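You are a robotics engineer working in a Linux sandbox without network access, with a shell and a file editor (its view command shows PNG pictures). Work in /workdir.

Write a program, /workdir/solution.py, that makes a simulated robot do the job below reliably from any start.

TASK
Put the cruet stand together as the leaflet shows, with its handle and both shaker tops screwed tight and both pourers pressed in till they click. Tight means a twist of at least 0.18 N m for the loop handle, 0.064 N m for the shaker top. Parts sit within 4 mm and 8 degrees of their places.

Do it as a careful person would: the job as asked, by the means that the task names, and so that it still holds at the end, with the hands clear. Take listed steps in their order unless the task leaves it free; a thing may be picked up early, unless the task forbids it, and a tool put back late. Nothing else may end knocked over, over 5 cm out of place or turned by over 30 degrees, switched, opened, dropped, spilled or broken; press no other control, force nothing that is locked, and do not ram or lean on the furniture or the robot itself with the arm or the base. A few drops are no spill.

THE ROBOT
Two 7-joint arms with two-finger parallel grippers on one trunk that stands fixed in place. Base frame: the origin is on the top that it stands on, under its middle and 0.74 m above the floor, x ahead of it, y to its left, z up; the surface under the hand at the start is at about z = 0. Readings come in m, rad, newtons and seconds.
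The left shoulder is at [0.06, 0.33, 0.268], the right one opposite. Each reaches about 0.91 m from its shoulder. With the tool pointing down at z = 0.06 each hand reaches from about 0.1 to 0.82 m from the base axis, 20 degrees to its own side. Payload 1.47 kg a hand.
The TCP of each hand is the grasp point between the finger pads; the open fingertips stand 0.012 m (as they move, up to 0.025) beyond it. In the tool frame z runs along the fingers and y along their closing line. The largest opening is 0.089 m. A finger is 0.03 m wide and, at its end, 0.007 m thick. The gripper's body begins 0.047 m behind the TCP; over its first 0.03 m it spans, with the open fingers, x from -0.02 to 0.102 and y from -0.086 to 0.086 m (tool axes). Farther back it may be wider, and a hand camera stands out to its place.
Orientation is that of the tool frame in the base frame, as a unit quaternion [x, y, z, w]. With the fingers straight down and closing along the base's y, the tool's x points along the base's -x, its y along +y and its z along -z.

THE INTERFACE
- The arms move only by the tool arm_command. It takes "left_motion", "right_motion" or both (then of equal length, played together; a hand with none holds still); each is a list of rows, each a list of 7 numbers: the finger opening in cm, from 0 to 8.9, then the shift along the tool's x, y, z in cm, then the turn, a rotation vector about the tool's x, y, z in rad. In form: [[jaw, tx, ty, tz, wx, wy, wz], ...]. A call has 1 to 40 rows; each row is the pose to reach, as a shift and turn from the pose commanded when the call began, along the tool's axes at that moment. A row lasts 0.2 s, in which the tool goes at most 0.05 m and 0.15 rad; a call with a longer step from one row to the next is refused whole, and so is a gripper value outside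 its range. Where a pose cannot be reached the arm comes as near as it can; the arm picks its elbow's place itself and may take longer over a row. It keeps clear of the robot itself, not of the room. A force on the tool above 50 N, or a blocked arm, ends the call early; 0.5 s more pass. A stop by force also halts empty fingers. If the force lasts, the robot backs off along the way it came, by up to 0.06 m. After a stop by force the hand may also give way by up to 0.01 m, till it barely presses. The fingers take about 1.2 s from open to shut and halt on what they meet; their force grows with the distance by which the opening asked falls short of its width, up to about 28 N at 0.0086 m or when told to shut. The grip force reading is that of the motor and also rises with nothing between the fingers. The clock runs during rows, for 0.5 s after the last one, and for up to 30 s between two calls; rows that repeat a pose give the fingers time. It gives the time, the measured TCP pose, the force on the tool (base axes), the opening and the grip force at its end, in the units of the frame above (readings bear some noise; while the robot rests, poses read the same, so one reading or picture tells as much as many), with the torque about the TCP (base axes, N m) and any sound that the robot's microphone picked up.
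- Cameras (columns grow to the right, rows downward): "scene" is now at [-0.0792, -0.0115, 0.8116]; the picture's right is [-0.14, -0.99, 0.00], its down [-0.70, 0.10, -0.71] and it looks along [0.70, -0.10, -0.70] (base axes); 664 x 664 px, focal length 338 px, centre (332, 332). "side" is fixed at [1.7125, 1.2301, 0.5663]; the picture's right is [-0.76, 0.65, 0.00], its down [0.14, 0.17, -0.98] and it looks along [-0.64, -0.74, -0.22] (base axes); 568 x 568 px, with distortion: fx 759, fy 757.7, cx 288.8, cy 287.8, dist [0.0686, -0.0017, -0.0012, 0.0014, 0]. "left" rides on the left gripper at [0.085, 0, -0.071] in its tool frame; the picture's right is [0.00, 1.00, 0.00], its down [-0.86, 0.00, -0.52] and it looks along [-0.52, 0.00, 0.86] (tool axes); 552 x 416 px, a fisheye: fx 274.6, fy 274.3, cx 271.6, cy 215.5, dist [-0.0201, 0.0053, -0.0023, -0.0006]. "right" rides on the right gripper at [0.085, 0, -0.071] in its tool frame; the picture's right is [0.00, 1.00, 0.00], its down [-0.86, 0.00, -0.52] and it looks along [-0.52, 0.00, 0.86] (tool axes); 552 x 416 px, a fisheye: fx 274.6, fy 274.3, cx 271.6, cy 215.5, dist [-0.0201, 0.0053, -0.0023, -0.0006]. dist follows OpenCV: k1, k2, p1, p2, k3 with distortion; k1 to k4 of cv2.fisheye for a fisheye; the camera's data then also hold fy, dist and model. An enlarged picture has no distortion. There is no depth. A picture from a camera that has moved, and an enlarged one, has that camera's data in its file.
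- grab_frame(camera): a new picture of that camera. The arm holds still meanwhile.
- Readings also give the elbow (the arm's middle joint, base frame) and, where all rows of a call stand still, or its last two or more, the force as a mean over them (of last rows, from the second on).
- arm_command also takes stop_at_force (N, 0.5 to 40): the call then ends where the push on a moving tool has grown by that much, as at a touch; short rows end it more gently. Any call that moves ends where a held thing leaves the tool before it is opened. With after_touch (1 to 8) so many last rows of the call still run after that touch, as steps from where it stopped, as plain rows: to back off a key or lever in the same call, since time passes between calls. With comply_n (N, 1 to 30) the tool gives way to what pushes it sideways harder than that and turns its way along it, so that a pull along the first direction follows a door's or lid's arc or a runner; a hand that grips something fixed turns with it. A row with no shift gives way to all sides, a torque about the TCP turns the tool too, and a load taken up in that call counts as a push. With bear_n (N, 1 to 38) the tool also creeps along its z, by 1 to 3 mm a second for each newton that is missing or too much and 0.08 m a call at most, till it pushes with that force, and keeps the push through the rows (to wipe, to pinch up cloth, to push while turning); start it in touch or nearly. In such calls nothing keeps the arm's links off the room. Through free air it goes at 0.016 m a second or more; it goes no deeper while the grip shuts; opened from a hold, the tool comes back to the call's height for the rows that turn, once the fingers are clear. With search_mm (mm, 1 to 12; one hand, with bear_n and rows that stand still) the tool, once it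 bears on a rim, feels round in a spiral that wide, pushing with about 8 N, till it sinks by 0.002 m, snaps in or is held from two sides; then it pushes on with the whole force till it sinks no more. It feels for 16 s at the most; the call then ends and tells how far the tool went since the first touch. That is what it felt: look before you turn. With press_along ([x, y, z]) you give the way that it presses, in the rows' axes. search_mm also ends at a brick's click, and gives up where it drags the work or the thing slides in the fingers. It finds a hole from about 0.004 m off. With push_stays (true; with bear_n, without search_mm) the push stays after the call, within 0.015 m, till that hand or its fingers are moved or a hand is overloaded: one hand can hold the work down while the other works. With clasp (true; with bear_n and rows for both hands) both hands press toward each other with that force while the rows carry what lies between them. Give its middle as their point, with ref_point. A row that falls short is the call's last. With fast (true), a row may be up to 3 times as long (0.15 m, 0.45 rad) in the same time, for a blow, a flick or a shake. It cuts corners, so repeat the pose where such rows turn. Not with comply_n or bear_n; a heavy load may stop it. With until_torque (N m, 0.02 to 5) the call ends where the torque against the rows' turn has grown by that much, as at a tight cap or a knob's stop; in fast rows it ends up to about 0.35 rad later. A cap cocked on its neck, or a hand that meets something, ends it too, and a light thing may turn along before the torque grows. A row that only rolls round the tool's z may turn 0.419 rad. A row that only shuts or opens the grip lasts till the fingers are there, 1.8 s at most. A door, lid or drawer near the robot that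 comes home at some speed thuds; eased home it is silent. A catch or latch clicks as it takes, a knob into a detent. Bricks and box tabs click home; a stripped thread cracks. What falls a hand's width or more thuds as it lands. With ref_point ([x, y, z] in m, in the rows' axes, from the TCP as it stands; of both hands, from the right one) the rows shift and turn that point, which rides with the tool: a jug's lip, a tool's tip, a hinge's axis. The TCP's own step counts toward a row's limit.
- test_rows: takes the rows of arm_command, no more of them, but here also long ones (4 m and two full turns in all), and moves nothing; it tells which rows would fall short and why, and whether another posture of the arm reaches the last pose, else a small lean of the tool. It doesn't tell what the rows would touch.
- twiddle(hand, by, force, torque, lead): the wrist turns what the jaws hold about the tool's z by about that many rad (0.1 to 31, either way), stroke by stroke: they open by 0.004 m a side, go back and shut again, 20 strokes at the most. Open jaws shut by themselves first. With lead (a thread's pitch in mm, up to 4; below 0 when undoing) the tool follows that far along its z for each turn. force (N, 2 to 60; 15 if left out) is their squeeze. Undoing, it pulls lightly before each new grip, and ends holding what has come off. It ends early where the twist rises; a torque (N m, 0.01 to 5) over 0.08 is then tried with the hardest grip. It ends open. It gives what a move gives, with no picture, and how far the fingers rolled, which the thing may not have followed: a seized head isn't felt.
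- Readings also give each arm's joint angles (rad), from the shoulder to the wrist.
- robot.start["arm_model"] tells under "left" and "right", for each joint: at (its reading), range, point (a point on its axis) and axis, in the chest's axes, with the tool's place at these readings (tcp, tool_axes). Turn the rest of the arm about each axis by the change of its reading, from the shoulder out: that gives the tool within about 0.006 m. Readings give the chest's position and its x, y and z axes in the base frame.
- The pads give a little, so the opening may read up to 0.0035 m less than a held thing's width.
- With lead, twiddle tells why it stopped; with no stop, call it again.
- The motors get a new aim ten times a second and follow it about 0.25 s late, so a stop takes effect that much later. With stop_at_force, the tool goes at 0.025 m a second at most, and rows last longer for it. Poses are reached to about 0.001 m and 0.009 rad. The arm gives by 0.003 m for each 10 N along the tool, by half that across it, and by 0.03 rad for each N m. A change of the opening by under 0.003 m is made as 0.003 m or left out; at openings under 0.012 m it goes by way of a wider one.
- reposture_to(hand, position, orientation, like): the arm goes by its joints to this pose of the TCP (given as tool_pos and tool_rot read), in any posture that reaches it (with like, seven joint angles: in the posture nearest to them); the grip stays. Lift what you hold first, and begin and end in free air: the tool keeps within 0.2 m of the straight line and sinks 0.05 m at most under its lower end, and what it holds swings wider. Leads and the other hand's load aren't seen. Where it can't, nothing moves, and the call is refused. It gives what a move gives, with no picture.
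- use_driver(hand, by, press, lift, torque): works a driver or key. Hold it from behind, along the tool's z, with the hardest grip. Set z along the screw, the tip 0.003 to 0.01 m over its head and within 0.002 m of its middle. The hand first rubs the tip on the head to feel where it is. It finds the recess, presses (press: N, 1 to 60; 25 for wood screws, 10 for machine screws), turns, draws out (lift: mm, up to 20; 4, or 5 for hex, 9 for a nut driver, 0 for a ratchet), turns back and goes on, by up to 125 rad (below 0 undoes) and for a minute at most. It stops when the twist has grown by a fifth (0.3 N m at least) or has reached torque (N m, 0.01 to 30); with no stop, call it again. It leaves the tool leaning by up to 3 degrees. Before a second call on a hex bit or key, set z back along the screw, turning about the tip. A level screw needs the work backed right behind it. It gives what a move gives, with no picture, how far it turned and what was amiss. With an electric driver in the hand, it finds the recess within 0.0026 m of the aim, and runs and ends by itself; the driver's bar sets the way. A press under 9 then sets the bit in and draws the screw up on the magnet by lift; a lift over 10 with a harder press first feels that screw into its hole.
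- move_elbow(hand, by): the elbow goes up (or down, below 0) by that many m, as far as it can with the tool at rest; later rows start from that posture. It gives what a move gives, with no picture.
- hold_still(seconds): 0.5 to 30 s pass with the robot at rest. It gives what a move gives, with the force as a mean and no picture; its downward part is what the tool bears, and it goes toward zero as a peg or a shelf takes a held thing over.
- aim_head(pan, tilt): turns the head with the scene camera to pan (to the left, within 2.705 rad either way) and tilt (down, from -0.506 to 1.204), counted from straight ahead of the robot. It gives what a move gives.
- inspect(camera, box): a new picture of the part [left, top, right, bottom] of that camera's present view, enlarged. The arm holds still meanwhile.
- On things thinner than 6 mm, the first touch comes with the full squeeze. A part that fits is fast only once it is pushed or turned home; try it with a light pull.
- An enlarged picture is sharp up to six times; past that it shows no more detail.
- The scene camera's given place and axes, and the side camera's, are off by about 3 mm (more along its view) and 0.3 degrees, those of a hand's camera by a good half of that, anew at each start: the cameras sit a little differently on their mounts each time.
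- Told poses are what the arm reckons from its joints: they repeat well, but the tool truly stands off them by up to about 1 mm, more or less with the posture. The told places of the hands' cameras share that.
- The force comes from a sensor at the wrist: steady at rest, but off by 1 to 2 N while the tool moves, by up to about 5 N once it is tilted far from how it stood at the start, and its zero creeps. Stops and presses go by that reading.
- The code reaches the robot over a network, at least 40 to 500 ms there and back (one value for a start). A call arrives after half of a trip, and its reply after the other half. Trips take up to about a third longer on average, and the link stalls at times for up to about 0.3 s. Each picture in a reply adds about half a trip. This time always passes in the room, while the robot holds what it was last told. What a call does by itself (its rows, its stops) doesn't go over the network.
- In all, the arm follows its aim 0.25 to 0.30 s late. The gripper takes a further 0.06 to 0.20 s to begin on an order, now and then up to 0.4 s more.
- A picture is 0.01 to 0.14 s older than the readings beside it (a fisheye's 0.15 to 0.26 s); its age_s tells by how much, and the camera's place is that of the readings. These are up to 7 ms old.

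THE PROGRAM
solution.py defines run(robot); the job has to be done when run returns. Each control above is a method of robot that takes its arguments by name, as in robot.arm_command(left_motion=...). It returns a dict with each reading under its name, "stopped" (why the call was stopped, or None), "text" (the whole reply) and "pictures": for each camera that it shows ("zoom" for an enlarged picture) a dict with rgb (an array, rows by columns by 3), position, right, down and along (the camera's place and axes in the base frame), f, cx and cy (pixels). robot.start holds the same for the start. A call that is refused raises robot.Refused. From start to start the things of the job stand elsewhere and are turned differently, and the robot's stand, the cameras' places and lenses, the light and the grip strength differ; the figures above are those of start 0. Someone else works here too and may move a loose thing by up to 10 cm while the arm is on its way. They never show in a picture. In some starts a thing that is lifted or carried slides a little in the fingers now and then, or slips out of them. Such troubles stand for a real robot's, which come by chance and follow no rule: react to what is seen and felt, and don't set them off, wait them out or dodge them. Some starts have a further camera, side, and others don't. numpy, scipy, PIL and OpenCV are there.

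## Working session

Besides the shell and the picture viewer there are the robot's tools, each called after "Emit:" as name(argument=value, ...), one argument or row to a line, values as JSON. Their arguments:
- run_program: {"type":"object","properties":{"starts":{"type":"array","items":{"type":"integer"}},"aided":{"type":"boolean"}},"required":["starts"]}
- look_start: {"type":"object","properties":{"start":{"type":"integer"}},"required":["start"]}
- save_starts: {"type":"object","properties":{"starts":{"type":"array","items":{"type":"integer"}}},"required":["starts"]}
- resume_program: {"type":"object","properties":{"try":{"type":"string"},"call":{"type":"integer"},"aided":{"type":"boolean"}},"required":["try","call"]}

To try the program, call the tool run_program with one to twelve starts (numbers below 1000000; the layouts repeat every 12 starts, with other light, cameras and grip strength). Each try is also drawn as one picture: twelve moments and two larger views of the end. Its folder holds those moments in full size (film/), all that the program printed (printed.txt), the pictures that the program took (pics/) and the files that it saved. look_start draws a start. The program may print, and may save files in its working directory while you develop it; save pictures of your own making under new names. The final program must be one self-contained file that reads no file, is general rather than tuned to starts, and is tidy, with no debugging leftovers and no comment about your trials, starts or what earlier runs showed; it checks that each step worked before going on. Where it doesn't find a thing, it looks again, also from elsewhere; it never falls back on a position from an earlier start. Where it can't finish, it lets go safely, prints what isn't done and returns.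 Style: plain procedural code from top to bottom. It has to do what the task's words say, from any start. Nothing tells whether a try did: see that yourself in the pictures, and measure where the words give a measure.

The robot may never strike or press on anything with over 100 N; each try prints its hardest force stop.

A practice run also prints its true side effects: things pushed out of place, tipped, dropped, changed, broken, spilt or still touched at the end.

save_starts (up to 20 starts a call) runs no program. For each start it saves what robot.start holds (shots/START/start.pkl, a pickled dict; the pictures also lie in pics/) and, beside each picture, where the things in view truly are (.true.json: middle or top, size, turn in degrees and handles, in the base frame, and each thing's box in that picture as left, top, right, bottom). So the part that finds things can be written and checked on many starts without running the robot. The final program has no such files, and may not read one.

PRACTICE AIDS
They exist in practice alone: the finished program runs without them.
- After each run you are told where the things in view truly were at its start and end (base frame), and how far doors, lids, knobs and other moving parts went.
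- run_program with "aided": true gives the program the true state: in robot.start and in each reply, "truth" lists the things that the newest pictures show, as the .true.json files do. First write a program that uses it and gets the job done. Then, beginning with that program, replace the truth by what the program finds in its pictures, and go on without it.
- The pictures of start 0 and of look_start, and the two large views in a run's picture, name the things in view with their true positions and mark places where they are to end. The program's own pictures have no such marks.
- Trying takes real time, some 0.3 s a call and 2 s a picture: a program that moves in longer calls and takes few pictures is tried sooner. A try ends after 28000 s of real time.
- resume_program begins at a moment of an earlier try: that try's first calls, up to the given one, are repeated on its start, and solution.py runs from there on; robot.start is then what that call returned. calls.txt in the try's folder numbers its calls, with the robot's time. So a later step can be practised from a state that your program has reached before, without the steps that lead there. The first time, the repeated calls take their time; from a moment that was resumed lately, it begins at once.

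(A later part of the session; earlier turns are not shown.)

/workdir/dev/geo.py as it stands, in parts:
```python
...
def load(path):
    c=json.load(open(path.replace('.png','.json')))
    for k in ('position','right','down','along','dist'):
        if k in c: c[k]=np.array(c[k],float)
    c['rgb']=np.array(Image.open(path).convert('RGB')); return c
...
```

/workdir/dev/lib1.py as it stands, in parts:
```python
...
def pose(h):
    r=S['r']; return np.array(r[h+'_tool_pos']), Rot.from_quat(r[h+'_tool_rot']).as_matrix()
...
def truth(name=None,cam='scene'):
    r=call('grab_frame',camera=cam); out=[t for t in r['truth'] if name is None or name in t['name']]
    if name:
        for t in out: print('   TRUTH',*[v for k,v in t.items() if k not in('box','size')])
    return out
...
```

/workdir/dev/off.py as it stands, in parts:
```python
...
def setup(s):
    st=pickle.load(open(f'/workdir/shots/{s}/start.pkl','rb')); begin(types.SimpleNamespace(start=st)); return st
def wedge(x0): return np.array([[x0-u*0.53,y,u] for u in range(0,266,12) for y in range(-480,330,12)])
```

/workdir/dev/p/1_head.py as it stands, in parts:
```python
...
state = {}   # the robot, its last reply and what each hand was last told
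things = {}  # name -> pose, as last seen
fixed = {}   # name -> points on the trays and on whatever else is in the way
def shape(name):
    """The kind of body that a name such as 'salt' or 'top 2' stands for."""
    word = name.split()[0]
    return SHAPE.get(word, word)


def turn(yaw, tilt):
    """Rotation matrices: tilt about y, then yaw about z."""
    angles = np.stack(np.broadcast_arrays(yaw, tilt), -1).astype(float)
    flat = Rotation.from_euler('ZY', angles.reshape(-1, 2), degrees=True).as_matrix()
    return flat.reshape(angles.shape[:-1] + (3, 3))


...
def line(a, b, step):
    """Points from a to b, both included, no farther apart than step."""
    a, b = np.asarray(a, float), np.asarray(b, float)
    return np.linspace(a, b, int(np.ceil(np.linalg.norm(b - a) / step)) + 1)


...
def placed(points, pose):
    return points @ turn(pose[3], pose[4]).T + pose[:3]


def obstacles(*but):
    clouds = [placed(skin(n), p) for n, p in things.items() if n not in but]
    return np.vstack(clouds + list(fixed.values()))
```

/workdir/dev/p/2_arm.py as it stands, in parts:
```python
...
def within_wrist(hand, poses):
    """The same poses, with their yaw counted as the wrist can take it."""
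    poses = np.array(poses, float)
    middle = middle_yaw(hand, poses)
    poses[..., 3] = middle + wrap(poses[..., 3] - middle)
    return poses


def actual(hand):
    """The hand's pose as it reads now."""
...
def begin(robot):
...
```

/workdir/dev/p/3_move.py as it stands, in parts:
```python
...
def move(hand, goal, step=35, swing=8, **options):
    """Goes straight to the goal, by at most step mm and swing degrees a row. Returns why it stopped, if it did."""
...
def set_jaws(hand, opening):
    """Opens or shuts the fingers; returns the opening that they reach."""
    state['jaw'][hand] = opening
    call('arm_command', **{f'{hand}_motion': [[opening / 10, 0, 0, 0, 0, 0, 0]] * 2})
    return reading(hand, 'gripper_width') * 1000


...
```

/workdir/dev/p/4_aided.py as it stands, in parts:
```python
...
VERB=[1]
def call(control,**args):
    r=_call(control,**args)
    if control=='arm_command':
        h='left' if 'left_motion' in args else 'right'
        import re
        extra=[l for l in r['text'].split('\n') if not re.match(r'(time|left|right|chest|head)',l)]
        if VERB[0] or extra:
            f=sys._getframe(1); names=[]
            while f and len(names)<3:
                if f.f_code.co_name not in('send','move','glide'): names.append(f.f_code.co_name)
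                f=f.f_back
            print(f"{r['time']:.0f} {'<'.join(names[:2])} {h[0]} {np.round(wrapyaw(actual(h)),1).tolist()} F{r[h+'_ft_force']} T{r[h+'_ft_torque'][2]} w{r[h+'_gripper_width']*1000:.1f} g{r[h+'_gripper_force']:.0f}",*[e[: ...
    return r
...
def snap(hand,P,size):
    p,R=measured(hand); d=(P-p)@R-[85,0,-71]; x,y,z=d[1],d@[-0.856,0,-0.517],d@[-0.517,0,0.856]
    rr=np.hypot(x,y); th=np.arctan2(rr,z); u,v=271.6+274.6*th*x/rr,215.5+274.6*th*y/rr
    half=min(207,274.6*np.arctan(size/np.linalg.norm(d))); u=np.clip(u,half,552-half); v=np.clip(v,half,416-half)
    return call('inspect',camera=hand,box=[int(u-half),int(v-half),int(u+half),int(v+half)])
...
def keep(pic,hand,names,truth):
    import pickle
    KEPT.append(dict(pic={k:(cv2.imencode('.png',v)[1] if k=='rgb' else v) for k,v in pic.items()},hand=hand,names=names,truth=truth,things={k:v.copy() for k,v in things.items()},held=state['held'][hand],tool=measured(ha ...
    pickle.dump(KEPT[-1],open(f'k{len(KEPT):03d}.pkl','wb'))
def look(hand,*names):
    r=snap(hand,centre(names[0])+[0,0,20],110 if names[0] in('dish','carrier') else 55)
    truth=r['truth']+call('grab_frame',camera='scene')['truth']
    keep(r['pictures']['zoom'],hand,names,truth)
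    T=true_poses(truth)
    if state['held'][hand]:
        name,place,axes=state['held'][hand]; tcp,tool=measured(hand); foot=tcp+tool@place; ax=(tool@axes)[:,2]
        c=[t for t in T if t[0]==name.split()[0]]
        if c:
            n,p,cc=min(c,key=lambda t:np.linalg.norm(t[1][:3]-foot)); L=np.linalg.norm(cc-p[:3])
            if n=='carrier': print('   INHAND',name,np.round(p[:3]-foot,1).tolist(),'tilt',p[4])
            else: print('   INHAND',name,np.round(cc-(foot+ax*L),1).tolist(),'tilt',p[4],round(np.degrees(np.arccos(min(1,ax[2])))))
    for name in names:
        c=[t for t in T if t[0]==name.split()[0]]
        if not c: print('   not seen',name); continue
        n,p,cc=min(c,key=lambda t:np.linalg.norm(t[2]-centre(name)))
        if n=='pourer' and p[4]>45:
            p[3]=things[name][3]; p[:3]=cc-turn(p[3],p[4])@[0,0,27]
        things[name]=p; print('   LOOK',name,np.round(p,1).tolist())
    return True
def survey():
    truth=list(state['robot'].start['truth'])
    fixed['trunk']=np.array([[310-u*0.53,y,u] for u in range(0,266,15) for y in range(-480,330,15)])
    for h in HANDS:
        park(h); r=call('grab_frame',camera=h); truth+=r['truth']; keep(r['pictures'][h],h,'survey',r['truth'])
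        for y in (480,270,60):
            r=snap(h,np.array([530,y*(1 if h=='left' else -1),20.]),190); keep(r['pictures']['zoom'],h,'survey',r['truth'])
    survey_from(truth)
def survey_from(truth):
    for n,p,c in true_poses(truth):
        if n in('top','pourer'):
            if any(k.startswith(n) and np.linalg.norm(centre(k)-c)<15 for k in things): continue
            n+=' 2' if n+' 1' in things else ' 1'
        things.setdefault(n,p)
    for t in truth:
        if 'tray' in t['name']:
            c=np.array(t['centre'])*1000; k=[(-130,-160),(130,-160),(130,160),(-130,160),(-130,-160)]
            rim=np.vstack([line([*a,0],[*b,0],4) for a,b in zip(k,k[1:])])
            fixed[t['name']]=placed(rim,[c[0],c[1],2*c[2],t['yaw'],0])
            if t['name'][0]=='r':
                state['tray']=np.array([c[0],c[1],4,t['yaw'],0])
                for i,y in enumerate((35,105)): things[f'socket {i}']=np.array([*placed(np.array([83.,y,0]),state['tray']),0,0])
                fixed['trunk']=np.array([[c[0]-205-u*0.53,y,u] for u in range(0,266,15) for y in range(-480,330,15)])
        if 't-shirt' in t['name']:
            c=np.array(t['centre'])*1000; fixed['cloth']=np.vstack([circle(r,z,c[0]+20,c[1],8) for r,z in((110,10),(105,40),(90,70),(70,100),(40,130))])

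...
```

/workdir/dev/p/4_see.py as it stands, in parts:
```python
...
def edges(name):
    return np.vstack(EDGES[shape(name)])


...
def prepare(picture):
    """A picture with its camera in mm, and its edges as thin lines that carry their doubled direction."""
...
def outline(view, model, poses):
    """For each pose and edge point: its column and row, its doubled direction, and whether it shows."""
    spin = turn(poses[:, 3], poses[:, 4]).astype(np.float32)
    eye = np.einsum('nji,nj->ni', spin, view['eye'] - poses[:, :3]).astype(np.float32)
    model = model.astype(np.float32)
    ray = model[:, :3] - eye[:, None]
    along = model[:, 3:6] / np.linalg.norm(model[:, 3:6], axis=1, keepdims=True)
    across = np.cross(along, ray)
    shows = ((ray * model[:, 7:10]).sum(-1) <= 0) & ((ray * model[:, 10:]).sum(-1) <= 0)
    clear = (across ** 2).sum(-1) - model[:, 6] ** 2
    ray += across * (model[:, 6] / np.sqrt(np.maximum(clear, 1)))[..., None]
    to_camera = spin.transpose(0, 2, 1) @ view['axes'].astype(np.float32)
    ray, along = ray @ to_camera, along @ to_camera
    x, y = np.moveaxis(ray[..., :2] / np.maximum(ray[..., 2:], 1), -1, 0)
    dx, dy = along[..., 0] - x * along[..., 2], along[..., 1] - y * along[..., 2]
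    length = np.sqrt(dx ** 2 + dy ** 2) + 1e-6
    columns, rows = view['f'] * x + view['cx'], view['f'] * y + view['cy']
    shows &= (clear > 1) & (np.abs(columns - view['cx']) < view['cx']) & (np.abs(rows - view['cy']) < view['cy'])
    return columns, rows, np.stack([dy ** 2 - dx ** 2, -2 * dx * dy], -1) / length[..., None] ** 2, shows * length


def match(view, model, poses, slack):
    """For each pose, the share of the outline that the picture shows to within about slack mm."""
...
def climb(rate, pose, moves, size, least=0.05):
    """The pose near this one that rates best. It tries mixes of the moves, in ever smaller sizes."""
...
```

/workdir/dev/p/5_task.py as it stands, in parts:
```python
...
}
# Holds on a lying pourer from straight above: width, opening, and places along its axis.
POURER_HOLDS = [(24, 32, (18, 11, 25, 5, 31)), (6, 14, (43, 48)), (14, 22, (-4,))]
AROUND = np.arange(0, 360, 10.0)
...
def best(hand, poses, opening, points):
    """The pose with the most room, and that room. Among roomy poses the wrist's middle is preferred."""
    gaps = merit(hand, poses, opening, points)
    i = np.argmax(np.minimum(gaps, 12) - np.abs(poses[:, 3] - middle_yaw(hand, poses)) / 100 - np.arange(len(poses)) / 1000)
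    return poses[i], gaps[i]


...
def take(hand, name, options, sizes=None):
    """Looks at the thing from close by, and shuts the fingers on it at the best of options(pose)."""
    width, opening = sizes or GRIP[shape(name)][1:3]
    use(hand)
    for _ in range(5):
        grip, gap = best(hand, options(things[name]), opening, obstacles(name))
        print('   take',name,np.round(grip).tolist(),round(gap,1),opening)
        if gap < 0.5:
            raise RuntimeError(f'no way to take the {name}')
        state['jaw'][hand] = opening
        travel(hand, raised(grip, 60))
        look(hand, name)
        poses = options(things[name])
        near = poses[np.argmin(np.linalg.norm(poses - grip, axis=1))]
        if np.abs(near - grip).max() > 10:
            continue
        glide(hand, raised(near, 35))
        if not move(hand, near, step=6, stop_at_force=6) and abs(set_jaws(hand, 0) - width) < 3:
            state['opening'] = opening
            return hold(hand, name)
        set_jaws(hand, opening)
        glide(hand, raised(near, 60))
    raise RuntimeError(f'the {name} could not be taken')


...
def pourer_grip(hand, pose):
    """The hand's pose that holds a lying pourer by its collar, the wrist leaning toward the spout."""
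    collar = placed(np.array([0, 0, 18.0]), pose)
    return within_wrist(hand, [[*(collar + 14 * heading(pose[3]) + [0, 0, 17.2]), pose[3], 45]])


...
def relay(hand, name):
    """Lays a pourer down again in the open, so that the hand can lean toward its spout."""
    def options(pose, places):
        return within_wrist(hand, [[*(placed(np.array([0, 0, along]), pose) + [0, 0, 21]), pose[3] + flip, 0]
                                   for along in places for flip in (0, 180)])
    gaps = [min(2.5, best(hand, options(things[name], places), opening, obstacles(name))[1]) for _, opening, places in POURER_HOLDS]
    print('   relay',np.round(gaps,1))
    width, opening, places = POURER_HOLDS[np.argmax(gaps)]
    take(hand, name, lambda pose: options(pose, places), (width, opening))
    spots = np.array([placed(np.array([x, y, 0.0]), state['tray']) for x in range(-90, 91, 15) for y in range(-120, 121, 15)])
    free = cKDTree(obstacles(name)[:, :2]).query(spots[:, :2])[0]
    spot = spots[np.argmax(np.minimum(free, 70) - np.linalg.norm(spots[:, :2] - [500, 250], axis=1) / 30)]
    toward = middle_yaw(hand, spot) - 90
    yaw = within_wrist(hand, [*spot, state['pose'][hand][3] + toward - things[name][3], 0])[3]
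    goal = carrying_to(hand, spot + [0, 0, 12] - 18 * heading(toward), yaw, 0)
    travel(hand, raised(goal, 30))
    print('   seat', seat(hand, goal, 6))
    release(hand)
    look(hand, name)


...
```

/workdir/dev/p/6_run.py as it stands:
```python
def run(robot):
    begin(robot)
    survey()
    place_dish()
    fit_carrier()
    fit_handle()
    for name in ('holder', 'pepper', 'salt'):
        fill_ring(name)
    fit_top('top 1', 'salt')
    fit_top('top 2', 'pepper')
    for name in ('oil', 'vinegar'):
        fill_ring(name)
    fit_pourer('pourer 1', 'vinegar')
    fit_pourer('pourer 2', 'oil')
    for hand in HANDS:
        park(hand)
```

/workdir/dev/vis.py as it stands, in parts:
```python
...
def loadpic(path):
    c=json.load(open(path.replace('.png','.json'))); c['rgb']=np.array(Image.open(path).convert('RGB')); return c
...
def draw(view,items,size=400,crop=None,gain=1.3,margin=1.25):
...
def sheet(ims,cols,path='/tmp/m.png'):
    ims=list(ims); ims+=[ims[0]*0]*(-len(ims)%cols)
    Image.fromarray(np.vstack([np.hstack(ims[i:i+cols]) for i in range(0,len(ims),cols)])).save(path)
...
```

View /tmp/m.png

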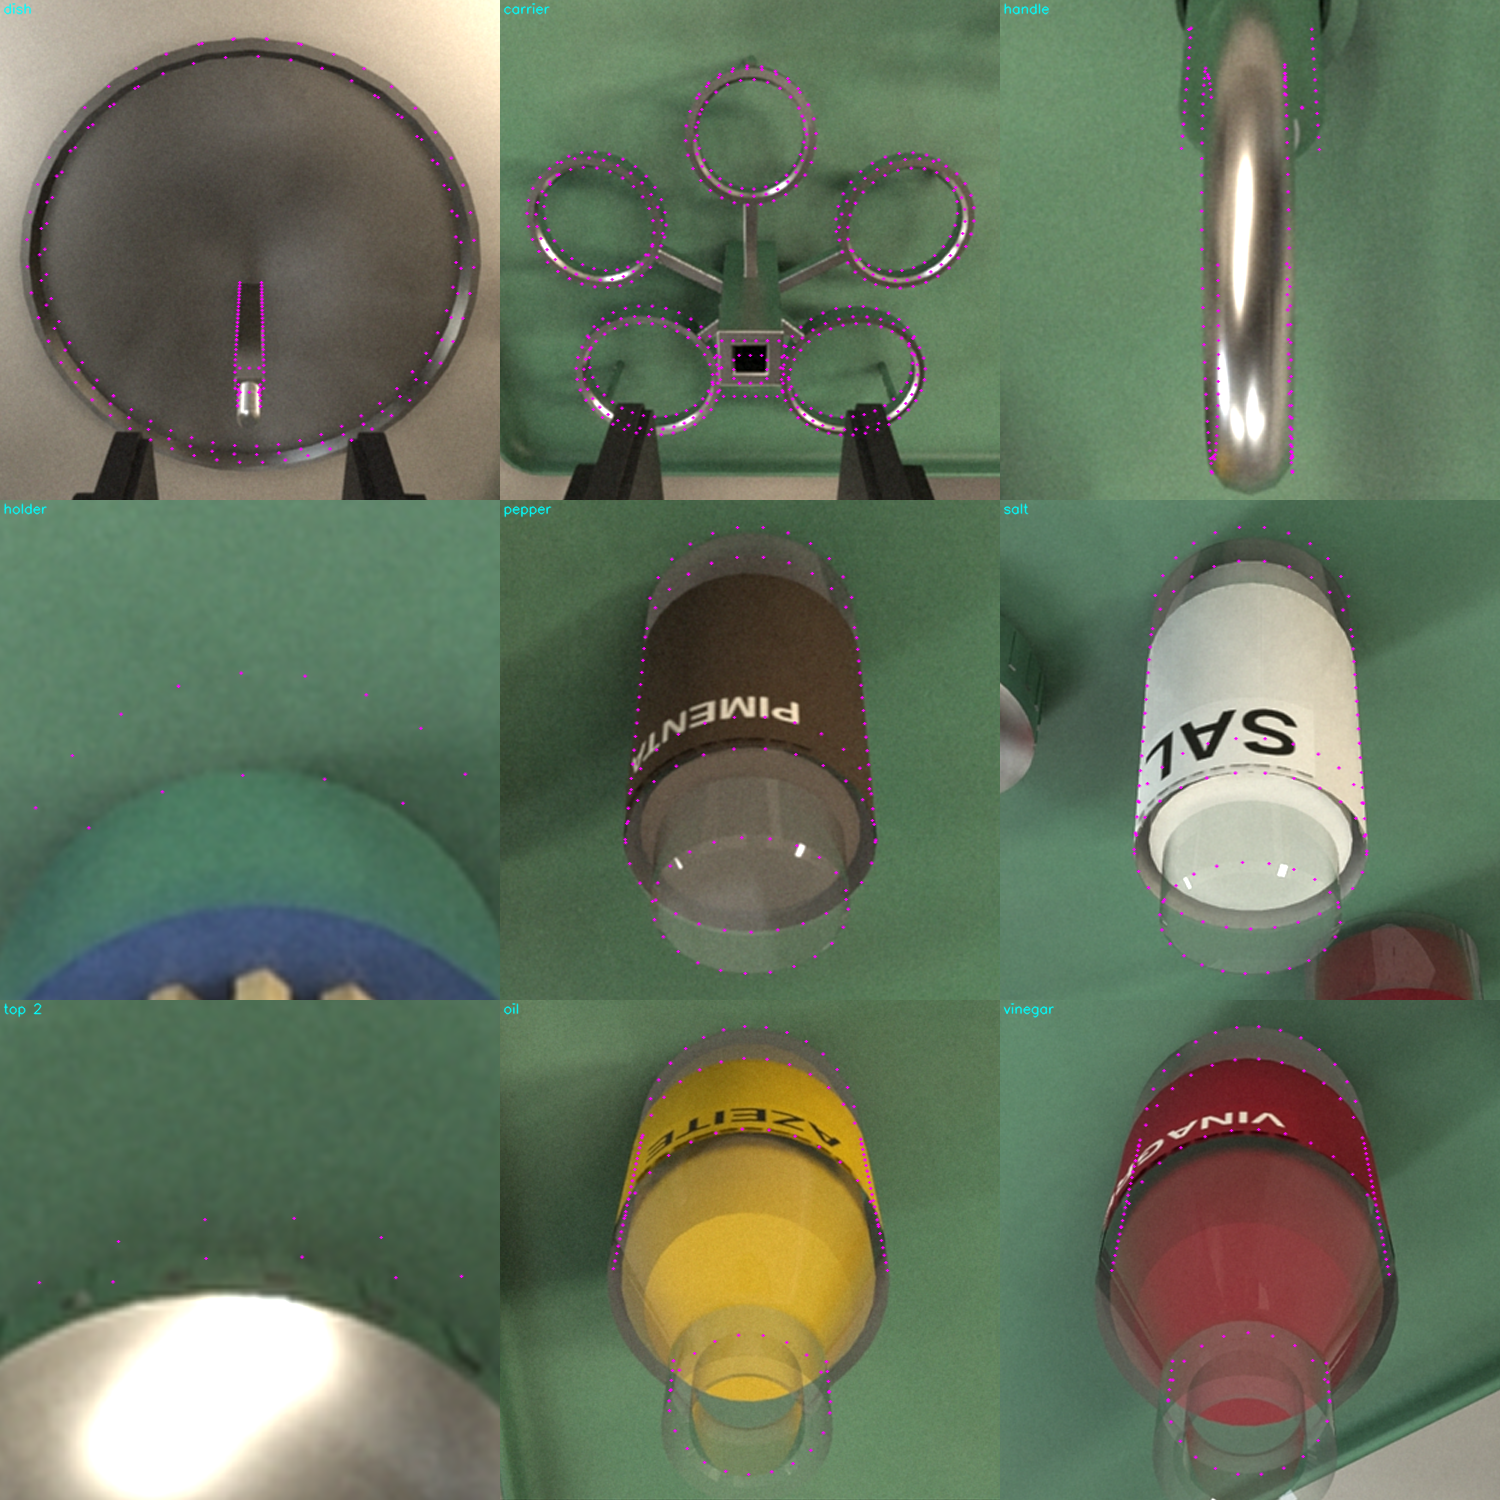

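```bash
cd /workdir; python3 - <<'E'
p='dev/p/4_see.py'; s=open(p).read()
s=s.replace("    shows &= (clear > 1) & (np.abs(columns - view['cx']) < view['cx']) & (np.abs(rows - view['cy']) < view['cy'])\n","    shows &= (clear > 1) & (np.minimum(columns, rows) > 0) & (columns < view['rgb'].shape[1]) & (rows < view['rgb'].shape[0])\n")
open(p,'w').write(s)
p='dev/p/4_aided.py'; s=open(p).read()
s=s.replace('''        if n=='pourer' and p[4]>45:
            p[3]=things[name][3]; p[:3]=cc-turn(p[3],p[4])@[0,0,27]
''','''        if n=='pourer' and p[4]>45: p=pourer_dir([prepare(r['pictures']['zoom'])],p,cc)
''')
s=s.replace('''            r=snap(h,np.array([530,y*(1 if h=='left' else -1),20.]),190); keep(r['pictures']['zoom'],h,'survey',r['truth'])
    survey_from(truth)''','''            r=snap(h,np.array([530,y*(1 if h=='left' else -1),20.]),190); keep(r['pictures']['zoom'],h,'survey',r['truth'])
            if h=='left': VIEWS.append(prepare(r['pictures']['zoom']))
    survey_from(truth)''')
s=s.replace('''            n+=' 2' if n+' 1' in things else ' 1'
''','''            if n=='pourer' and p[4]>45 and VIEWS: p=pourer_dir(VIEWS,p,c)
            n+=' 2' if n+' 1' in things else ' 1'
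''')
s=s.replace('''                for i,y in enumerate((35,105)): things[f'socket {i}']=np.array([*placed(np.array([83.,y,0]),state['tray']),0,0])
''','''                P=np.array([[*placed(np.array([x,y,0.]),state['tray']),0,0] for x in range(-120,121,2) for y in range(-150,151,2)])
                if VIEWS:
                    sc=np.max([match(v,edges('socket'),P,1) for v in VIEWS],0)
                    for i in range(2):
                        q=P[np.argmax(sc)]; things[f'socket {i}']=q; print('socket',((q[:3]-c)@turn(t['yaw'],0)).round(),sc.max().round(2)); sc[np.linalg.norm(P-q,axis=1)<25]=0
''')
s=s.replace("k=[(-130,-160),(130,-160),(130,160),(-130,160),(-130,-160)]","k=np.array([(-1,-1),(1,-1),(1,1),(-1,1),(-1,-1)])")
s=s.replace("rim=np.vstack([line([*a,0],[*b,0],4) for a,b in zip(k,k[1:])])\n            fixed[t['name']]=placed(rim,","edge=np.vstack([line([*a*h,0],[*b*h,0],4) for a,b in zip(k,k[1:]) for h in ((132.5,162.5),(127.5,157.5))])\n            fixed[t['name']]=placed(edge,")
s+='''VIEWS=[]
def pourer_dir(views,p,c):
    P=np.array([[*(c+[dx,dy,0]-turn(y,p[4])@[0,0,27]),y,p[4]] for y in range(0,360,4) for dx in (-3,-1.5,0,1.5,3) for dy in (-3,-1.5,0,1.5,3)])
    sc=np.array([match(v,edges('pourer'),P,1) for v in views]); v=views[np.argmax(sc.max(1))]
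    q,s=climb(lambda P,sl:match(v,edges('pourer'),P,sl),P[np.argmax(sc.max(0))],np.eye(5)[[0,1,3]],1,0.2)
    return np.array([*(c-turn(q[3],p[4])@[0,0,27]),q[3],p[4]])
'''
open(p,'w').write(s)
E
mv dev/p/4_aided.py dev/p/4z_aided.py
cat > dev/build.sh <<'E'
cd /workdir; cat dev/p/1_head.py dev/p/2_arm.py dev/p/3_move.py dev/p/4_see.py dev/p/4z_aided.py dev/p/5_task.py dev/p/6_run.py > solution.py; python3 -m py_compile solution.py
E
sh dev/build.sh
cat > /tmp/t2.py <<'E'
import os; os.environ['PARTS']='1_head 2_arm 3_move 4_see 4z_aided 5_task'
exec(open('/workdir/dev/vis.py').read())
ims=[]
for s in (0,2,4,6,7,8,9,10,11):
    st=pickle.load(open(f'/workdir/shots/{s}/start.pkl','rb')); things.clear(); fixed.clear(); begin(types.SimpleNamespace(start=st))
    VIEWS[:]=[prepare(loadpic(f)) for f in sorted(glob.glob(f'/workdir/runs/019_start{s}/pics/*_zoom.png'))[:3]]
    survey_from(sum(pickle.load(open(f'/workdir/runs/019_start{s}/truth.pkl','rb')),[]))
    for n in [n for n in things if 'pourer' not in n and 'socket' not in n]: things.pop(n)
    for n in ('pourer 1','pourer 2'):
        v=max(VIEWS,key=lambda v:match(v,edges(n),things[n][None],2)); ims.append(draw(v,[(edges(n),things[n])],130))
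        def options(pose, places):
            return within_wrist('left', [[*(placed(np.array([0, 0, along]), pose) + [0, 0, 21]), pose[3] + flip, 0] for along in places for flip in (0, 180)])
        print(s,n,things[n].round(),'direct',best('left',pourer_grip('left',things[n]),34,obstacles(n))[1].round(1),[best('left', options(things[n], places), opening, obstacles(n))[1].round(1).item() for _, opening, places in POURER_HOLDS])
sheet(ims,9)
E
python3 /tmp/t2.py | paste - - - - | cut -c1-250
```

```text
socket [ 74. 100.  -4.] 0.75	socket [74. 20. -4.] 0.68	socket [ 74. 100.  -4.] 0.75	socket [74. 20. -4.] 0.68
socket [ 74. 100.  -4.] 0.75	socket [74. 20. -4.] 0.68	socket [ 74. 100.  -4.] 0.75	socket [74. 20. -4.] 0.68
socket [ 74. 100.  -4.] 0.75	socket [74. 20. -4.] 0.68	socket [ 74. 100.  -4.] 0.75	socket [74. 20. -4.] 0.68
socket [ 74. 100.  -4.] 0.75	socket [74. 20. -4.] 0.68	socket [ 74. 100.  -4.] 0.75	socket [74. 20. -4.] 0.68
socket [ 74. 100.  -4.] 0.75	socket [74. 20. -4.] 0.68	0 pourer 1 [502. 192.  16. 228.  90.] direct 35.1 [36.9, 40.0, 28.1]	0 pourer 2 [467. 301.  16. 224.  90.] direct 0.0 [0.0, 0.0, 0.0]
socket [72. 24. -4.] 0.72	socket [ 72. 104.  -4.] 0.72	socket [72. 24. -4.] 0.72	socket [ 72. 104.  -4.] 0.72
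socket [72. 24. -4.] 0.72	socket [ 72. 104.  -4.] 0.72	socket [72. 24. -4.] 0.72	socket [ 72. 104.  -4.] 0.72
socket [72. 24. -4.] 0.72	socket [ 72. 104.  -4.] 0.72	socket [72. 24. -4.] 0.72	socket [ 72. 104.  -4.] 0.72
socket [72. 24. -4.] 0.72	socket [ 72. 104.  -4.] 0.72	socket [72. 24. -4.] 0.72	socket [ 72. 104.  -4.] 0.72
socket [72. 24. -4.] 0.72	socket [ 72. 104.  -4.] 0.72	2 pourer 1 [582. 244.  16. 306.  90.] direct 14.1 [21.7, 40.0, 0.0]	2 pourer 2 [601. 268.  16. 104.  87.] direct 0.0 [6.3, 0.0, 0.0]
socket [ 78. 100.  -4.] 0.76	socket [78. 20. -4.] 0.71	socket [ 78. 100.  -4.] 0.76	socket [78. 20. -4.] 0.71
socket [ 78. 100.  -4.] 0.76	socket [78. 20. -4.] 0.71	socket [ 78. 100.  -4.] 0.76	socket [78. 20. -4.] 0.71
socket [ 78. 100.  -4.] 0.76	socket [78. 20. -4.] 0.71	socket [ 78. 100.  -4.] 0.76	socket [78. 20. -4.] 0.71
socket [ 78. 100.  -4.] 0.76	socket [78. 20. -4.] 0.71	socket [ 78. 100.  -4.] 0.76	socket [78. 20. -4.] 0.71
socket [ 78. 100.  -4.] 0.76	socket [78. 20. -4.] 0.71	4 pourer 1 [462. 298.  16. 327.  90.] direct -100.0 [0.0, 5.1, 0.0]	4 pourer 2 [642. 154.  16.  56.  90.] direct 13.2 [15.0, 12.5, 34.6]
socket [76. 18. -4.] 0.73	socket [78. 98. -4.] 0.71	socket [76. 18. -4.] 0.73	socket [78. 98. -4.] 0.71
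socket [76. 18. -4.] 0.73	socket [78. 98. -4.] 0.71	socket [76. 18. -4.] 0.73	socket [78. 98. -4.] 0.71
socket [76. 18. -4.] 0.73	socket [78. 98. -4.] 0.71	socket [76. 18. -4.] 0.73	socket [78. 98. -4.] 0.71
socket [76. 18. -4.] 0.73	socket [78. 98. -4.] 0.71	socket [76. 18. -4.] 0.73	socket [78. 98. -4.] 0.71
socket [76. 18. -4.] 0.73	socket [78. 98. -4.] 0.71	6 pourer 1 [458. 497.   9. 241.  77.] direct 0.0 [0.5, 0.2, 10.1]	6 pourer 2 [414. 343.  16. 212.  90.] direct -100.0 [26.6, 19.4, 30.2]
socket [74. 20. -4.] 0.78	socket [ 74. 100.  -4.] 0.66	socket [74. 20. -4.] 0.78	socket [ 74. 100.  -4.] 0.66
socket [74. 20. -4.] 0.78	socket [ 74. 100.  -4.] 0.66	socket [74. 20. -4.] 0.78	socket [ 74. 100.  -4.] 0.66
socket [74. 20. -4.] 0.78	socket [ 74. 100.  -4.] 0.66	socket [74. 20. -4.] 0.78	socket [ 74. 100.  -4.] 0.66
socket [74. 20. -4.] 0.78	socket [ 74. 100.  -4.] 0.66	socket [74. 20. -4.] 0.78	socket [ 74. 100.  -4.] 0.66
socket [74. 20. -4.] 0.78	socket [ 74. 100.  -4.] 0.66	7 pourer 1 [406. 479.  16. 280.  90.] direct 20.4 [15.4, 37.6, 0.0]	7 pourer 2 [472. 575.  12.  29.  90.] direct -100.0 [1.5, 13.9, 0.0]
socket [74. 20. -4.] 0.83	socket [ 74. 100.  -4.] 0.76	socket [74. 20. -4.] 0.83	socket [ 74. 100.  -4.] 0.76
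socket [74. 20. -4.] 0.83	socket [ 74. 100.  -4.] 0.76	socket [74. 20. -4.] 0.83	socket [ 74. 100.  -4.] 0.76
socket [74. 20. -4.] 0.83	socket [ 74. 100.  -4.] 0.76	socket [74. 20. -4.] 0.83	socket [ 74. 100.  -4.] 0.76
socket [74. 20. -4.] 0.83	socket [ 74. 100.  -4.] 0.76	socket [74. 20. -4.] 0.83	socket [ 74. 100.  -4.] 0.76
socket [74. 20. -4.] 0.83	socket [ 74. 100.  -4.] 0.76	8 pourer 1 [622. 341.   8. 286.  76.] direct 0.0 [5.4, 0.6, 15.2]	8 pourer 2 [480. 126.  16.  89.  90.] direct 36.0 [40.0, 40.0, 40.0]
socket [76. 98. -4.] 0.78	socket [76. 18. -4.] 0.72	socket [76. 98. -4.] 0.78	socket [76. 18. -4.] 0.72
socket [76. 98. -4.] 0.78	socket [76. 18. -4.] 0.72	socket [76. 98. -4.] 0.78	socket [76. 18. -4.] 0.72
socket [76. 98. -4.] 0.78	socket [76. 18. -4.] 0.72	socket [76. 98. -4.] 0.78	socket [76. 18. -4.] 0.72
socket [76. 98. -4.] 0.78	socket [76. 18. -4.] 0.72	socket [76. 98. -4.] 0.78	socket [76. 18. -4.] 0.72
socket [76. 98. -4.] 0.78	socket [76. 18. -4.] 0.72	9 pourer 1 [512. 244.  16. 302.  90.] direct 0.0 [0.0, 7.2, 0.0]	9 pourer 2 [466. 339.  10. 232.  82.] direct 0.0 [2.2, 0.0, 12.0]
socket [74. 22. -4.] 0.71	socket [ 74. 102.  -4.] 0.63	socket [74. 22. -4.] 0.71	socket [ 74. 102.  -4.] 0.63
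socket [74. 22. -4.] 0.71	socket [ 74. 102.  -4.] 0.63	socket [74. 22. -4.] 0.71	socket [ 74. 102.  -4.] 0.63
socket [74. 22. -4.] 0.71	socket [ 74. 102.  -4.] 0.63	socket [74. 22. -4.] 0.71	socket [ 74. 102.  -4.] 0.63
socket [74. 22. -4.] 0.71	socket [ 74. 102.  -4.] 0.63	socket [74. 22. -4.] 0.71	socket [ 74. 102.  -4.] 0.63
socket [74. 22. -4.] 0.71	socket [ 74. 102.  -4.] 0.63	10 pourer 1 [447. 248.  16. 296.  90.] direct -100.0 [2.3, 16.9, 0.0]	10 pourer 2 [532. 146.  16. 144.  90.] direct -100.0 [40.0, 21.1, 40.0]
socket [76. 98. -4.] 0.76	socket [76. 20. -4.] 0.68	socket [76. 98. -4.] 0.76	socket [76. 20. -4.] 0.68
socket [76. 98. -4.] 0.76	socket [76. 20. -4.] 0.68	socket [76. 98. -4.] 0.76	socket [76. 20. -4.] 0.68
socket [76. 98. -4.] 0.76	socket [76. 20. -4.] 0.68	socket [76. 98. -4.] 0.76	socket [76. 20. -4.] 0.68
socket [76. 98. -4.] 0.76	socket [76. 20. -4.] 0.68	socket [76. 98. -4.] 0.76	socket [76. 20. -4.] 0.68
socket [76. 98. -4.] 0.76	socket [76. 20. -4.] 0.68	11 pourer 1 [492. 483.  10. 326.  81.] direct 0.0 [0.0, 0.0, 0.0]	11 pourer 2 [415. 419.  16.  12.  90.] direct -100.0 [3.9, 4.6, 0.0]
```

View /tmp/m.png

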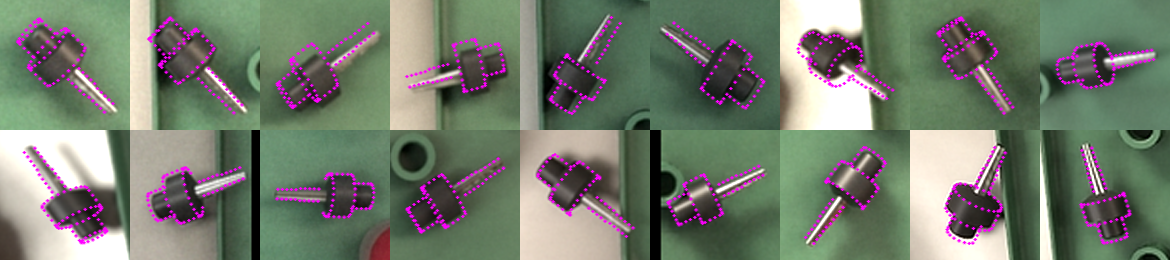

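```bash
cd /workdir; python3 - <<'E'
p='dev/p/4z_aided.py'; s=open(p).read()
a=s.index("                P=np.array([[*placed(np.array([x,y,0.])"); b=s.index("                fixed['trunk']=np.array([[c[0]")
s=s[:a]+"                for i,y in enumerate((20,100)): things[f'socket {i}']=np.array([*placed(np.array([75.,y,0]),state['tray']),0,0])\n"+s[b:]
s=s.replace("if VERB[0] or extra:","if VERB[0] or extra:")
open(p,'w').write(s)
p='dev/p/5_task.py'; s=open(p).read()
s=s.replace('''# Holds on a lying pourer from straight above: width, opening, and places along its axis.
POURER_HOLDS = [(24, 32, (18, 11, 25, 5, 31)), (6, 14, (43, 48)), (14, 22, (-4,))]''','''# Holds on a lying pourer from straight above: width, opening, places along its axis, and depth under its axis.
POURER_HOLDS = [(24, 32, (18, 11, 25, 5, 31), 3), (6, 14, (43, 48), 3), (14, 20, (-4, -8), 2.5),
                (24, 34, (18,), -1.3), (5, 14, (54,), 1)]''')
a=s.index("    def options(pose, places):"); b=s.index("    spots = np.array([placed(np.array([x, y, 0.0]), state['tray'])")
s=s[:a]+'''    def options(pose, places, depth):
        return within_wrist(hand, [[*(placed(np.array([0, 0, along]), pose) + [0, 0, 24.3 - depth]), pose[3] + flip, 0]
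                                   for along in places for flip in (0, 180)])
    gaps = [min(2.5, best(hand, options(things[name], *where), opening, obstacles(name))[1]) for _, opening, *where in POURER_HOLDS]
    print('   relay',np.round(gaps,1))
    width, opening, *where = POURER_HOLDS[np.argmax(gaps)]
    take(hand, name, lambda pose: options(pose, *where), (width, opening))
'''+s[b:]
s=s.replace('''        if not move(hand, near, step=6, stop_at_force=6) and abs(set_jaws(hand, 0) - width) < 3:
''','''        move(hand, near, step=6, stop_at_force=6)
        if actual(hand)[2] < near[2] + 2 and abs(set_jaws(hand, 0) - width) < 3:
''')
open(p,'w').write(s)
E
sh dev/build.sh
```

```text
(no output)
```

Emit:
run_program(
  starts=[0,1,2,3,4,5,6,7,8,9,10,11],
  aided=true,
)

```text
start 0: the program crashed; ended at 247 s after 145 calls; force stops 0; side effects: cruet picks is still touched; picture: runs/026_start0/film.png
truly, at the start (base frame, m): cruet stand dish middle [0.567, -0.191, 0.044], turned -154.0 degrees; ring carrier middle [0.497, -0.463, 0.038], turned 78.0 degrees; oil cruet middle [0.66, -0.443, 0.059], turned 78.0 degrees; vinegar cruet middle [0.447, 0.105, 0.059], turned 90.0 degrees; salt shaker middle [0.547, 0.105, 0.035], turned 90.0 degrees; pepper shaker middle [0.642, -0.521, 0.035], turned 78.0 degrees; toothpick holder middle [0.637, 0.1, 0.038], turned 90.0 degrees; loop handle middle [0.568, -0.581, 0.052], turned 78.0 degrees; pourer middle [0.484, 0.172, 0.016], turned -130.0 degrees; pourer middle [0.447, 0.282, 0.016], turned -134.0 degrees; shaker top middle [0.542, 0.334, 0.009], turned -163.0 degrees; shaker top middle [0.647, 0.332, 0.009], turned 12.0 degrees; right cruet tray middle [0.547, 0.175, 0.008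], turned 90.0 degrees; cruet leaflet middle [0.222, -0.08, 0.133], turned 88.0 degrees; red staff t-shirt middle [0.513, 0.487, 0.044], its own corners (two of the hem, then the upper outer ends) [[0.521, 0.392, 0.005], [0.494, 0.497, 0.002], [0.642, 0.406, 0.012], [0.453, 0.417, 0.001]], the middle of its top edge [0.545, 0.597, 0.005], 12% lying open
truly, at the end (base frame, m): cruet stand dish middle [0.501, -0.068, 0.044], turned -174.0 degrees; ring carrier middle [0.5, -0.061, 0.04], turned -174.0 degrees; oil cruet middle [0.66, -0.443, 0.059], turned 78.0 degrees; vinegar cruet middle [0.447, 0.105, 0.059], turned 90.0 degrees; salt shaker middle [0.547, 0.105, 0.035], turned 90.0 degrees; pepper shaker middle [0.642, -0.521, 0.035], turned 78.0 degrees; toothpick holder middle [0.635, 0.1, 0.121], turned 90.0 degrees; loop handle middle [0.501, -0.068, 0.122], turned -172.0 degrees; pourer middle [0.486, 0.17, 0.016], turned -42.0 degrees; pourer middle [0.449, 0.28, 0.016], turned -46.0 degrees; shaker top middle [0.542, 0.334, 0.009], turned -163.0 degrees; shaker top middle [0.647, 0.332, 0.009], turned 12.0 degrees; right cruet tray middle [0.547, 0.175, 0.008], turned 90.0 degrees; left cruet tray middle [0.546, -0.494, 0.01], turned 78.0 degrees; red pump head middle [0.51, 0.021, -0.23], turned 90.0 degrees; red staff t-shirt middle [0.513, 0.487, 0.044], its own corners (two of the hem, then the upper outer ends) [[0.521, 0.392, 0.005], [0.494, 0.497, 0.002], [0.642, 0.406, 0.012], [0.453, 0.417, 0.001]], the middle of its top edge [0.545, 0.597, 0.005], 12% lying open
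[-2.1, -0.8, 3.8] T0.01 w7.9 g28
222 fit_handle<run r [501.1, -68.6, 150.3, -163.2, -0.0] F[-1.8, -1.1, 3.9] T0.16 w7.9 g28
222 fit_handle<run r [501.1, -68.6, 150.3, -166.3, -0.0] F[-1.6, -1.4, 4.1] T0.19 w7.9 g27
223 fit_handle<run r [501.1, -68.6, 150.3, -168.9, -0.0] F[-2.1, -1.3, 4.1] T0.24 w7.9 g28
224 fit_handle<run r [501.1, -68.6, 150.3, -171.9, -0.0] F[-2.1, -1.5, 4.2] T0.32 w7.9 g28
   TWIST 8 0.33
226 set_jaws<fit_handle r [501.1, -68.6, 150.3, -171.7, -0.0] F[-0.1, -0.1, 0.2] T0.0 w13.6 g0
227 set_jaws<release r [501.1, -68.6, 150.2, -171.7, -0.0] F[-0.2, -0.1, 0.3] T0.0 w39.6 g0
229 release<fit_handle r [501.0, -68.7, 210.7, -171.7, 0.1] F[-0.1, -0.5, 0.1] T0.0 w39.6 g0
   LOOK dish [501.0, -68.0, 0.0, -174.0, 0.0]
   LOOK carrier [500.9, -69.5, 6.0, -174.0, 0.0]
   LOOK handle [501.0, -68.0, 74.0, -172.0, 0.0]
   present [(4, 0)]
232 travel<park r [419.7, -360.1, 339.5, -179.9, 14.9] F[-0.3, -0.1, -0.1] T0.0 w39.6 g0
   take holder [637.0, 100.0, 68.0, 110.0, -30.0] 35.1 40
240 travel<take l [636.8, 99.3, 128.5, 109.9, -29.8] F[-0.3, -0.4, 0.0] T-0.04 w40.5 g0
   LOOK holder [637.0, 100.0, 4.0, 90.0, 0.0]
241 take<fill_ring l [637.2, 99.8, 103.7, 110.0, -29.9] F[-0.3, -0.1, 0.2] T-0.03 w40.5 g0
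243 take<fill_ring l [636.7, 100.2, 67.4, 110.0, -30.0] F[-0.5, -0.1, -0.2] T-0.04 w40.5 g0
245 set_jaws<take l [636.8, 100.1, 67.5, 110.0, -30.0] F[-0.3, -0.2, 0.2] T-0.05 w27.9 g28
   NO GOOD PATH [637. 100.  68. 110. -30.] [496. -18. 124. 240. -30.] [ 0.464  1.161  0.131  0.709 -0.443  1.696 -0.641]
247 travel<fill_ring l [634.7, 100.1, 150.5, 110.0, -30.0] F[-0.2, -0.3, -0.6] T-0.03 w27.9 g28
Traceback (most recent call last):
  File "solution.py", line 985, in run
    fill_ring(name)
    ~~~~~~~~~^^^^^^
  File "solution.py", line 860, in fill_ring
    travel(hand, carrying_to(hand, raised(ring_pose(name), 55), *goal[3:]))
    ~~~~~~^^^^^^^^^^^^^^^^^^^^^^^^^^^^^^^^^^^^^^^^^^^^^^^^^^^^^^^^^^^^^^^^^
  File "solution.py", line 355, in travel
    glide(hand, corner, 25 if held else 45)
    ~~~~~^^^^^^^^^^^^^^^^^^^^^^^^^^^^^^^^^^
  File "solution.py", line 301, in glide
    raise RuntimeError(f'the {hand} hand did not get where it should: {stopped or "it fell short"}')
RuntimeError: the left hand did not get where it should: it fell short

start 1: the program crashed; ended at 316 s after 164 calls; force stops 0; side effects: none; picture: runs/026_start1/film.png
truly, at the start (base frame, m): cruet stand dish middle [0.516, 0.138, 0.044], turned 177.0 degrees; ring carrier middle [0.425, -0.17, 0.038], turned 99.0 degrees; oil cruet middle [0.569, -0.092, 0.059], turned 99.0 degrees; vinegar cruet middle [0.411, 0.348, 0.059], turned 90.0 degrees; salt shaker middle [0.511, 0.349, 0.035], turned 90.0 degrees; pepper shaker middle [0.581, -0.171, 0.035], turned 99.0 degrees; toothpick holder middle [0.601, 0.344, 0.038], turned 90.0 degrees; loop handle middle [0.533, -0.254, 0.052], turned 99.0 degrees; pourer middle [0.417, 0.42, 0.016], turned 71.0 degrees;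 pourer middle [0.606, 0.579, 0.012], turned 175.0 degrees; shaker top middle [0.495, 0.446, 0.013], turned 137.0 degrees; shaker top middle [0.565, 0.394, 0.013], turned 75.0 degrees; cruet leaflet middle [0.169, 0.005, 0.133], turned 89.0 degrees; left cruet tray middle [0.482, -0.181, 0.01], turned 99.0 degrees; right cruet tray middle [0.511, 0.419, 0.008], turned 90.0 degrees
truly, at the end (base frame, m): cruet stand dish middle [0.501, 0.071, 0.044], turned -172.0 degrees; ring carrier middle [0.5, 0.079, 0.04], turned -172.0 degrees; oil cruet middle [0.568, -0.084, 0.059], turned 98.0 degrees; vinegar cruet middle [0.411, 0.348, 0.059], turned 90.0 degrees; salt shaker middle [0.511, 0.349, 0.035], turned 90.0 degrees; pepper shaker middle [0.617, -0.14, 0.02], turned 175.0 degrees; toothpick holder middle [0.494, 0.123, 0.04], turned 159.0 degrees; loop handle middle [0.501, 0.071, 0.122], turned 9.0 degrees; pourer middle [0.419, 0.419, 0.016], turned -19.0 degrees; pourer middle [0.606, 0.579, 0.012], turned 175.0 degrees; shaker top middle [0.495, 0.446, 0.013], turned 137.0 degrees; shaker top middle [0.565, 0.394, 0.013], turned 75.0 degrees; left cruet tray middle [0.482, -0.181, 0.01], turned 99.0 degrees; right cruet tray middle [0.511, 0.419, 0.008], turned 90.0 degrees
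-110.1, -30.2] F[-0.5, 0.0, -0.7] T0.03 w28.1 g28
292 seat<fill_ring l [494.2, 122.2, 69.6, -110.1, -30.1] F[-0.5, 0.1, 0.0] T0.03 w28.1 g28 stopped in row 15 (left hand): the force on the tool changed by as much as was asked; the commanded pose now lies on the row's line, as far along as the tool got
   seat -0.10112617298443638
294 set_jaws<release l [494.2, 122.2, 69.5, -110.1, -30.2] F[-0.5, 0.1, -0.3] T0.03 w39.6 g0
296 release<fill_ring l [494.3, 122.3, 129.7, -110.1, -30.1] F[-0.5, -0.2, -0.6] T0.02 w39.6 g0
   LOOK holder [494.0, 123.0, 6.0, 159.0, 0.0]
   present [(4, 0)]
300 travel<park l [493.7, 122.1, 189.2, -110.1, -30.2] F[-0.7, 0.1, -0.3] T0.04 w39.6 g0
303 travel<park l [420.3, 360.1, 339.7, -180.0, 15.1] F[-0.4, 0.0, -0.3] T0.01 w39.6 g0
   take pepper [581.0, -171.0, 68.0, -190.0, -20.0] 15.0 44
306 travel<take r [580.5, -169.7, 128.2, 170.4, -20.1] F[0.0, -0.2, 0.6] T-0.01 w43.5 g0
   LOOK pepper [581.0, -171.0, 4.0, 99.0, 0.0]
308 take<fill_ring r [579.8, -170.0, 102.2, 170.4, -20.1] F[0.0, -0.8, -0.1] T-0.03 w43.5 g0
309 take<fill_ring r [580.9, -171.2, 103.3, 169.9, -20.1] F[0.0, -0.5, -0.1] T-0.02 w43.5 g0
312 take<fill_ring r [581.4, -171.9, 68.5, 169.9, -20.1] F[0.3, -0.6, 0.1] T-0.01 w43.5 g0
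313 set_jaws<take r [581.5, -171.9, 68.8, 169.9, -20.1] F[0.2, -0.7, 0.5] T-0.02 w32.0 g28
316 travel<fill_ring r [581.4, -170.7, 248.6, 169.9, -20.0] F[0.3, -0.5, 0.1] T-0.02 w0.0 g2 heard: thud stopped in row 9 (right hand): the held thing left the tool; the commanded pose is now the measured one
Traceback (most recent call last):
  File "solution.py", line 985, in run
    fill_ring(name)
    ~~~~~~~~~^^^^^^
  File "solution.py", line 860, in fill_ring
    travel(hand, carrying_to(hand, raised(ring_pose(name), 55), *goal[3:]))
    ~~~~~~^^^^^^^^^^^^^^^^^^^^^^^^^^^^^^^^^^^^^^^^^^^^^^^^^^^^^^^^^^^^^^^^^
  File "solution.py", line 355, in travel
    glide(hand, corner, 25 if held else 45)
    ~~~~~^^^^^^^^^^^^^^^^^^^^^^^^^^^^^^^^^^
  File "solution.py", line 301, in glide
    raise RuntimeError(f'the {hand} hand did not get where it should: {stopped or "it fell short"}')
RuntimeError: the right hand did not get where it should: stopped in row 9 (right hand): the held thing left the tool; the commanded pose is now the measured one

start 2: the program crashed; ended at 720 s after 400 calls; force stops 0; side effects: none; picture: runs/026_start2/film.png
truly, at the start (base frame, m): cruet stand dish middle [0.638, -0.126, 0.044], turned -172.0 degrees; ring carrier middle [0.466, -0.446, 0.038], turned 86.0 degrees; oil cruet middle [0.624, -0.401, 0.059], turned 86.0 degrees; vinegar cruet middle [0.447, 0.105, 0.059], turned 90.0 degrees; salt shaker middle [0.547, 0.105, 0.035], turned 90.0 degrees; pepper shaker middle [0.619, -0.481, 0.035], turned 86.0 degrees; toothpick holder middle [0.637, 0.1, 0.038], turned 90.0 degrees; loop handle middle [0.554, -0.552, 0.052], turned 86.0 degrees; pourer middle [0.598, 0.222, 0.016], turned -60.0 degrees; pourer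 middle [0.594, 0.294, 0.017], turned -76.0 degrees; shaker top middle [0.491, 0.182, 0.013], turned -74.0 degrees; shaker top middle [0.505, 0.341, 0.009], turned 60.0 degrees; cruet leaflet middle [0.223, -0.061, 0.133], turned 90.0 degrees; right cruet tray middle [0.547, 0.175, 0.008], turned 90.0 degrees; red staff t-shirt middle [0.513, 0.487, 0.044], its own corners (two of the hem, then the upper outer ends) [[0.521, 0.392, 0.005], [0.494, 0.497, 0.002], [0.642, 0.406, 0.012], [0.453, 0.417, 0.001]], the middle of its top edge [0.545, 0.597, 0.005], 12% lying open
truly, at the end (base frame, m): cruet stand dish middle [0.503, -0.071, 0.044], turned -130.0 degrees; ring carrier middle [0.496, -0.066, 0.04], turned -131.0 degrees; oil cruet middle [0.547, -0.063, 0.061], turned 93.0 degrees; vinegar cruet middle [0.449, 0.104, 0.059], turned 90.0 degrees; salt shaker middle [0.513, -0.019, 0.037], turned -24.0 degrees; pepper shaker middle [0.453, -0.091, 0.037], turned -153.0 degrees; toothpick holder middle [0.463, -0.036, 0.04], turned -10.0 degrees; loop handle middle [0.503, -0.071, 0.122], turned -130.0 degrees; pourer middle [0.596, 0.22, 0.016], turned -144.0 degrees; pourer middle [0.594, 0.294, 0.017], turned -76.0 degrees; shaker top middle [0.513, -0.019, 0.065], turned 66.0 degrees; shaker top middle [0.453, -0.091, 0.065], turned -148.0 degrees; right cruet tray middle [0.547, 0.175, 0.008], turned 90.0 degrees; cruet leaflet middle [0.223, -0.061, 0.133], turned 90.0 degrees; left cruet tray middle [0.519, -0.469, 0.01], turned 86.0 degrees; red staff t-shirt middle [0.513, 0.487, 0.044], its own corners (two of the hem, then the upper outer ends) [[0.521, 0.392, 0.005], [0.494, 0.497, 0.002], [0.642, 0.406, 0.012], [0.453, 0.417, 0.001]], the middle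 of its top edge [0.545, 0.597, 0.005], 12% lying open
 F[-0.1, 0.1, -2.0] T-0.01 w19.9 g28
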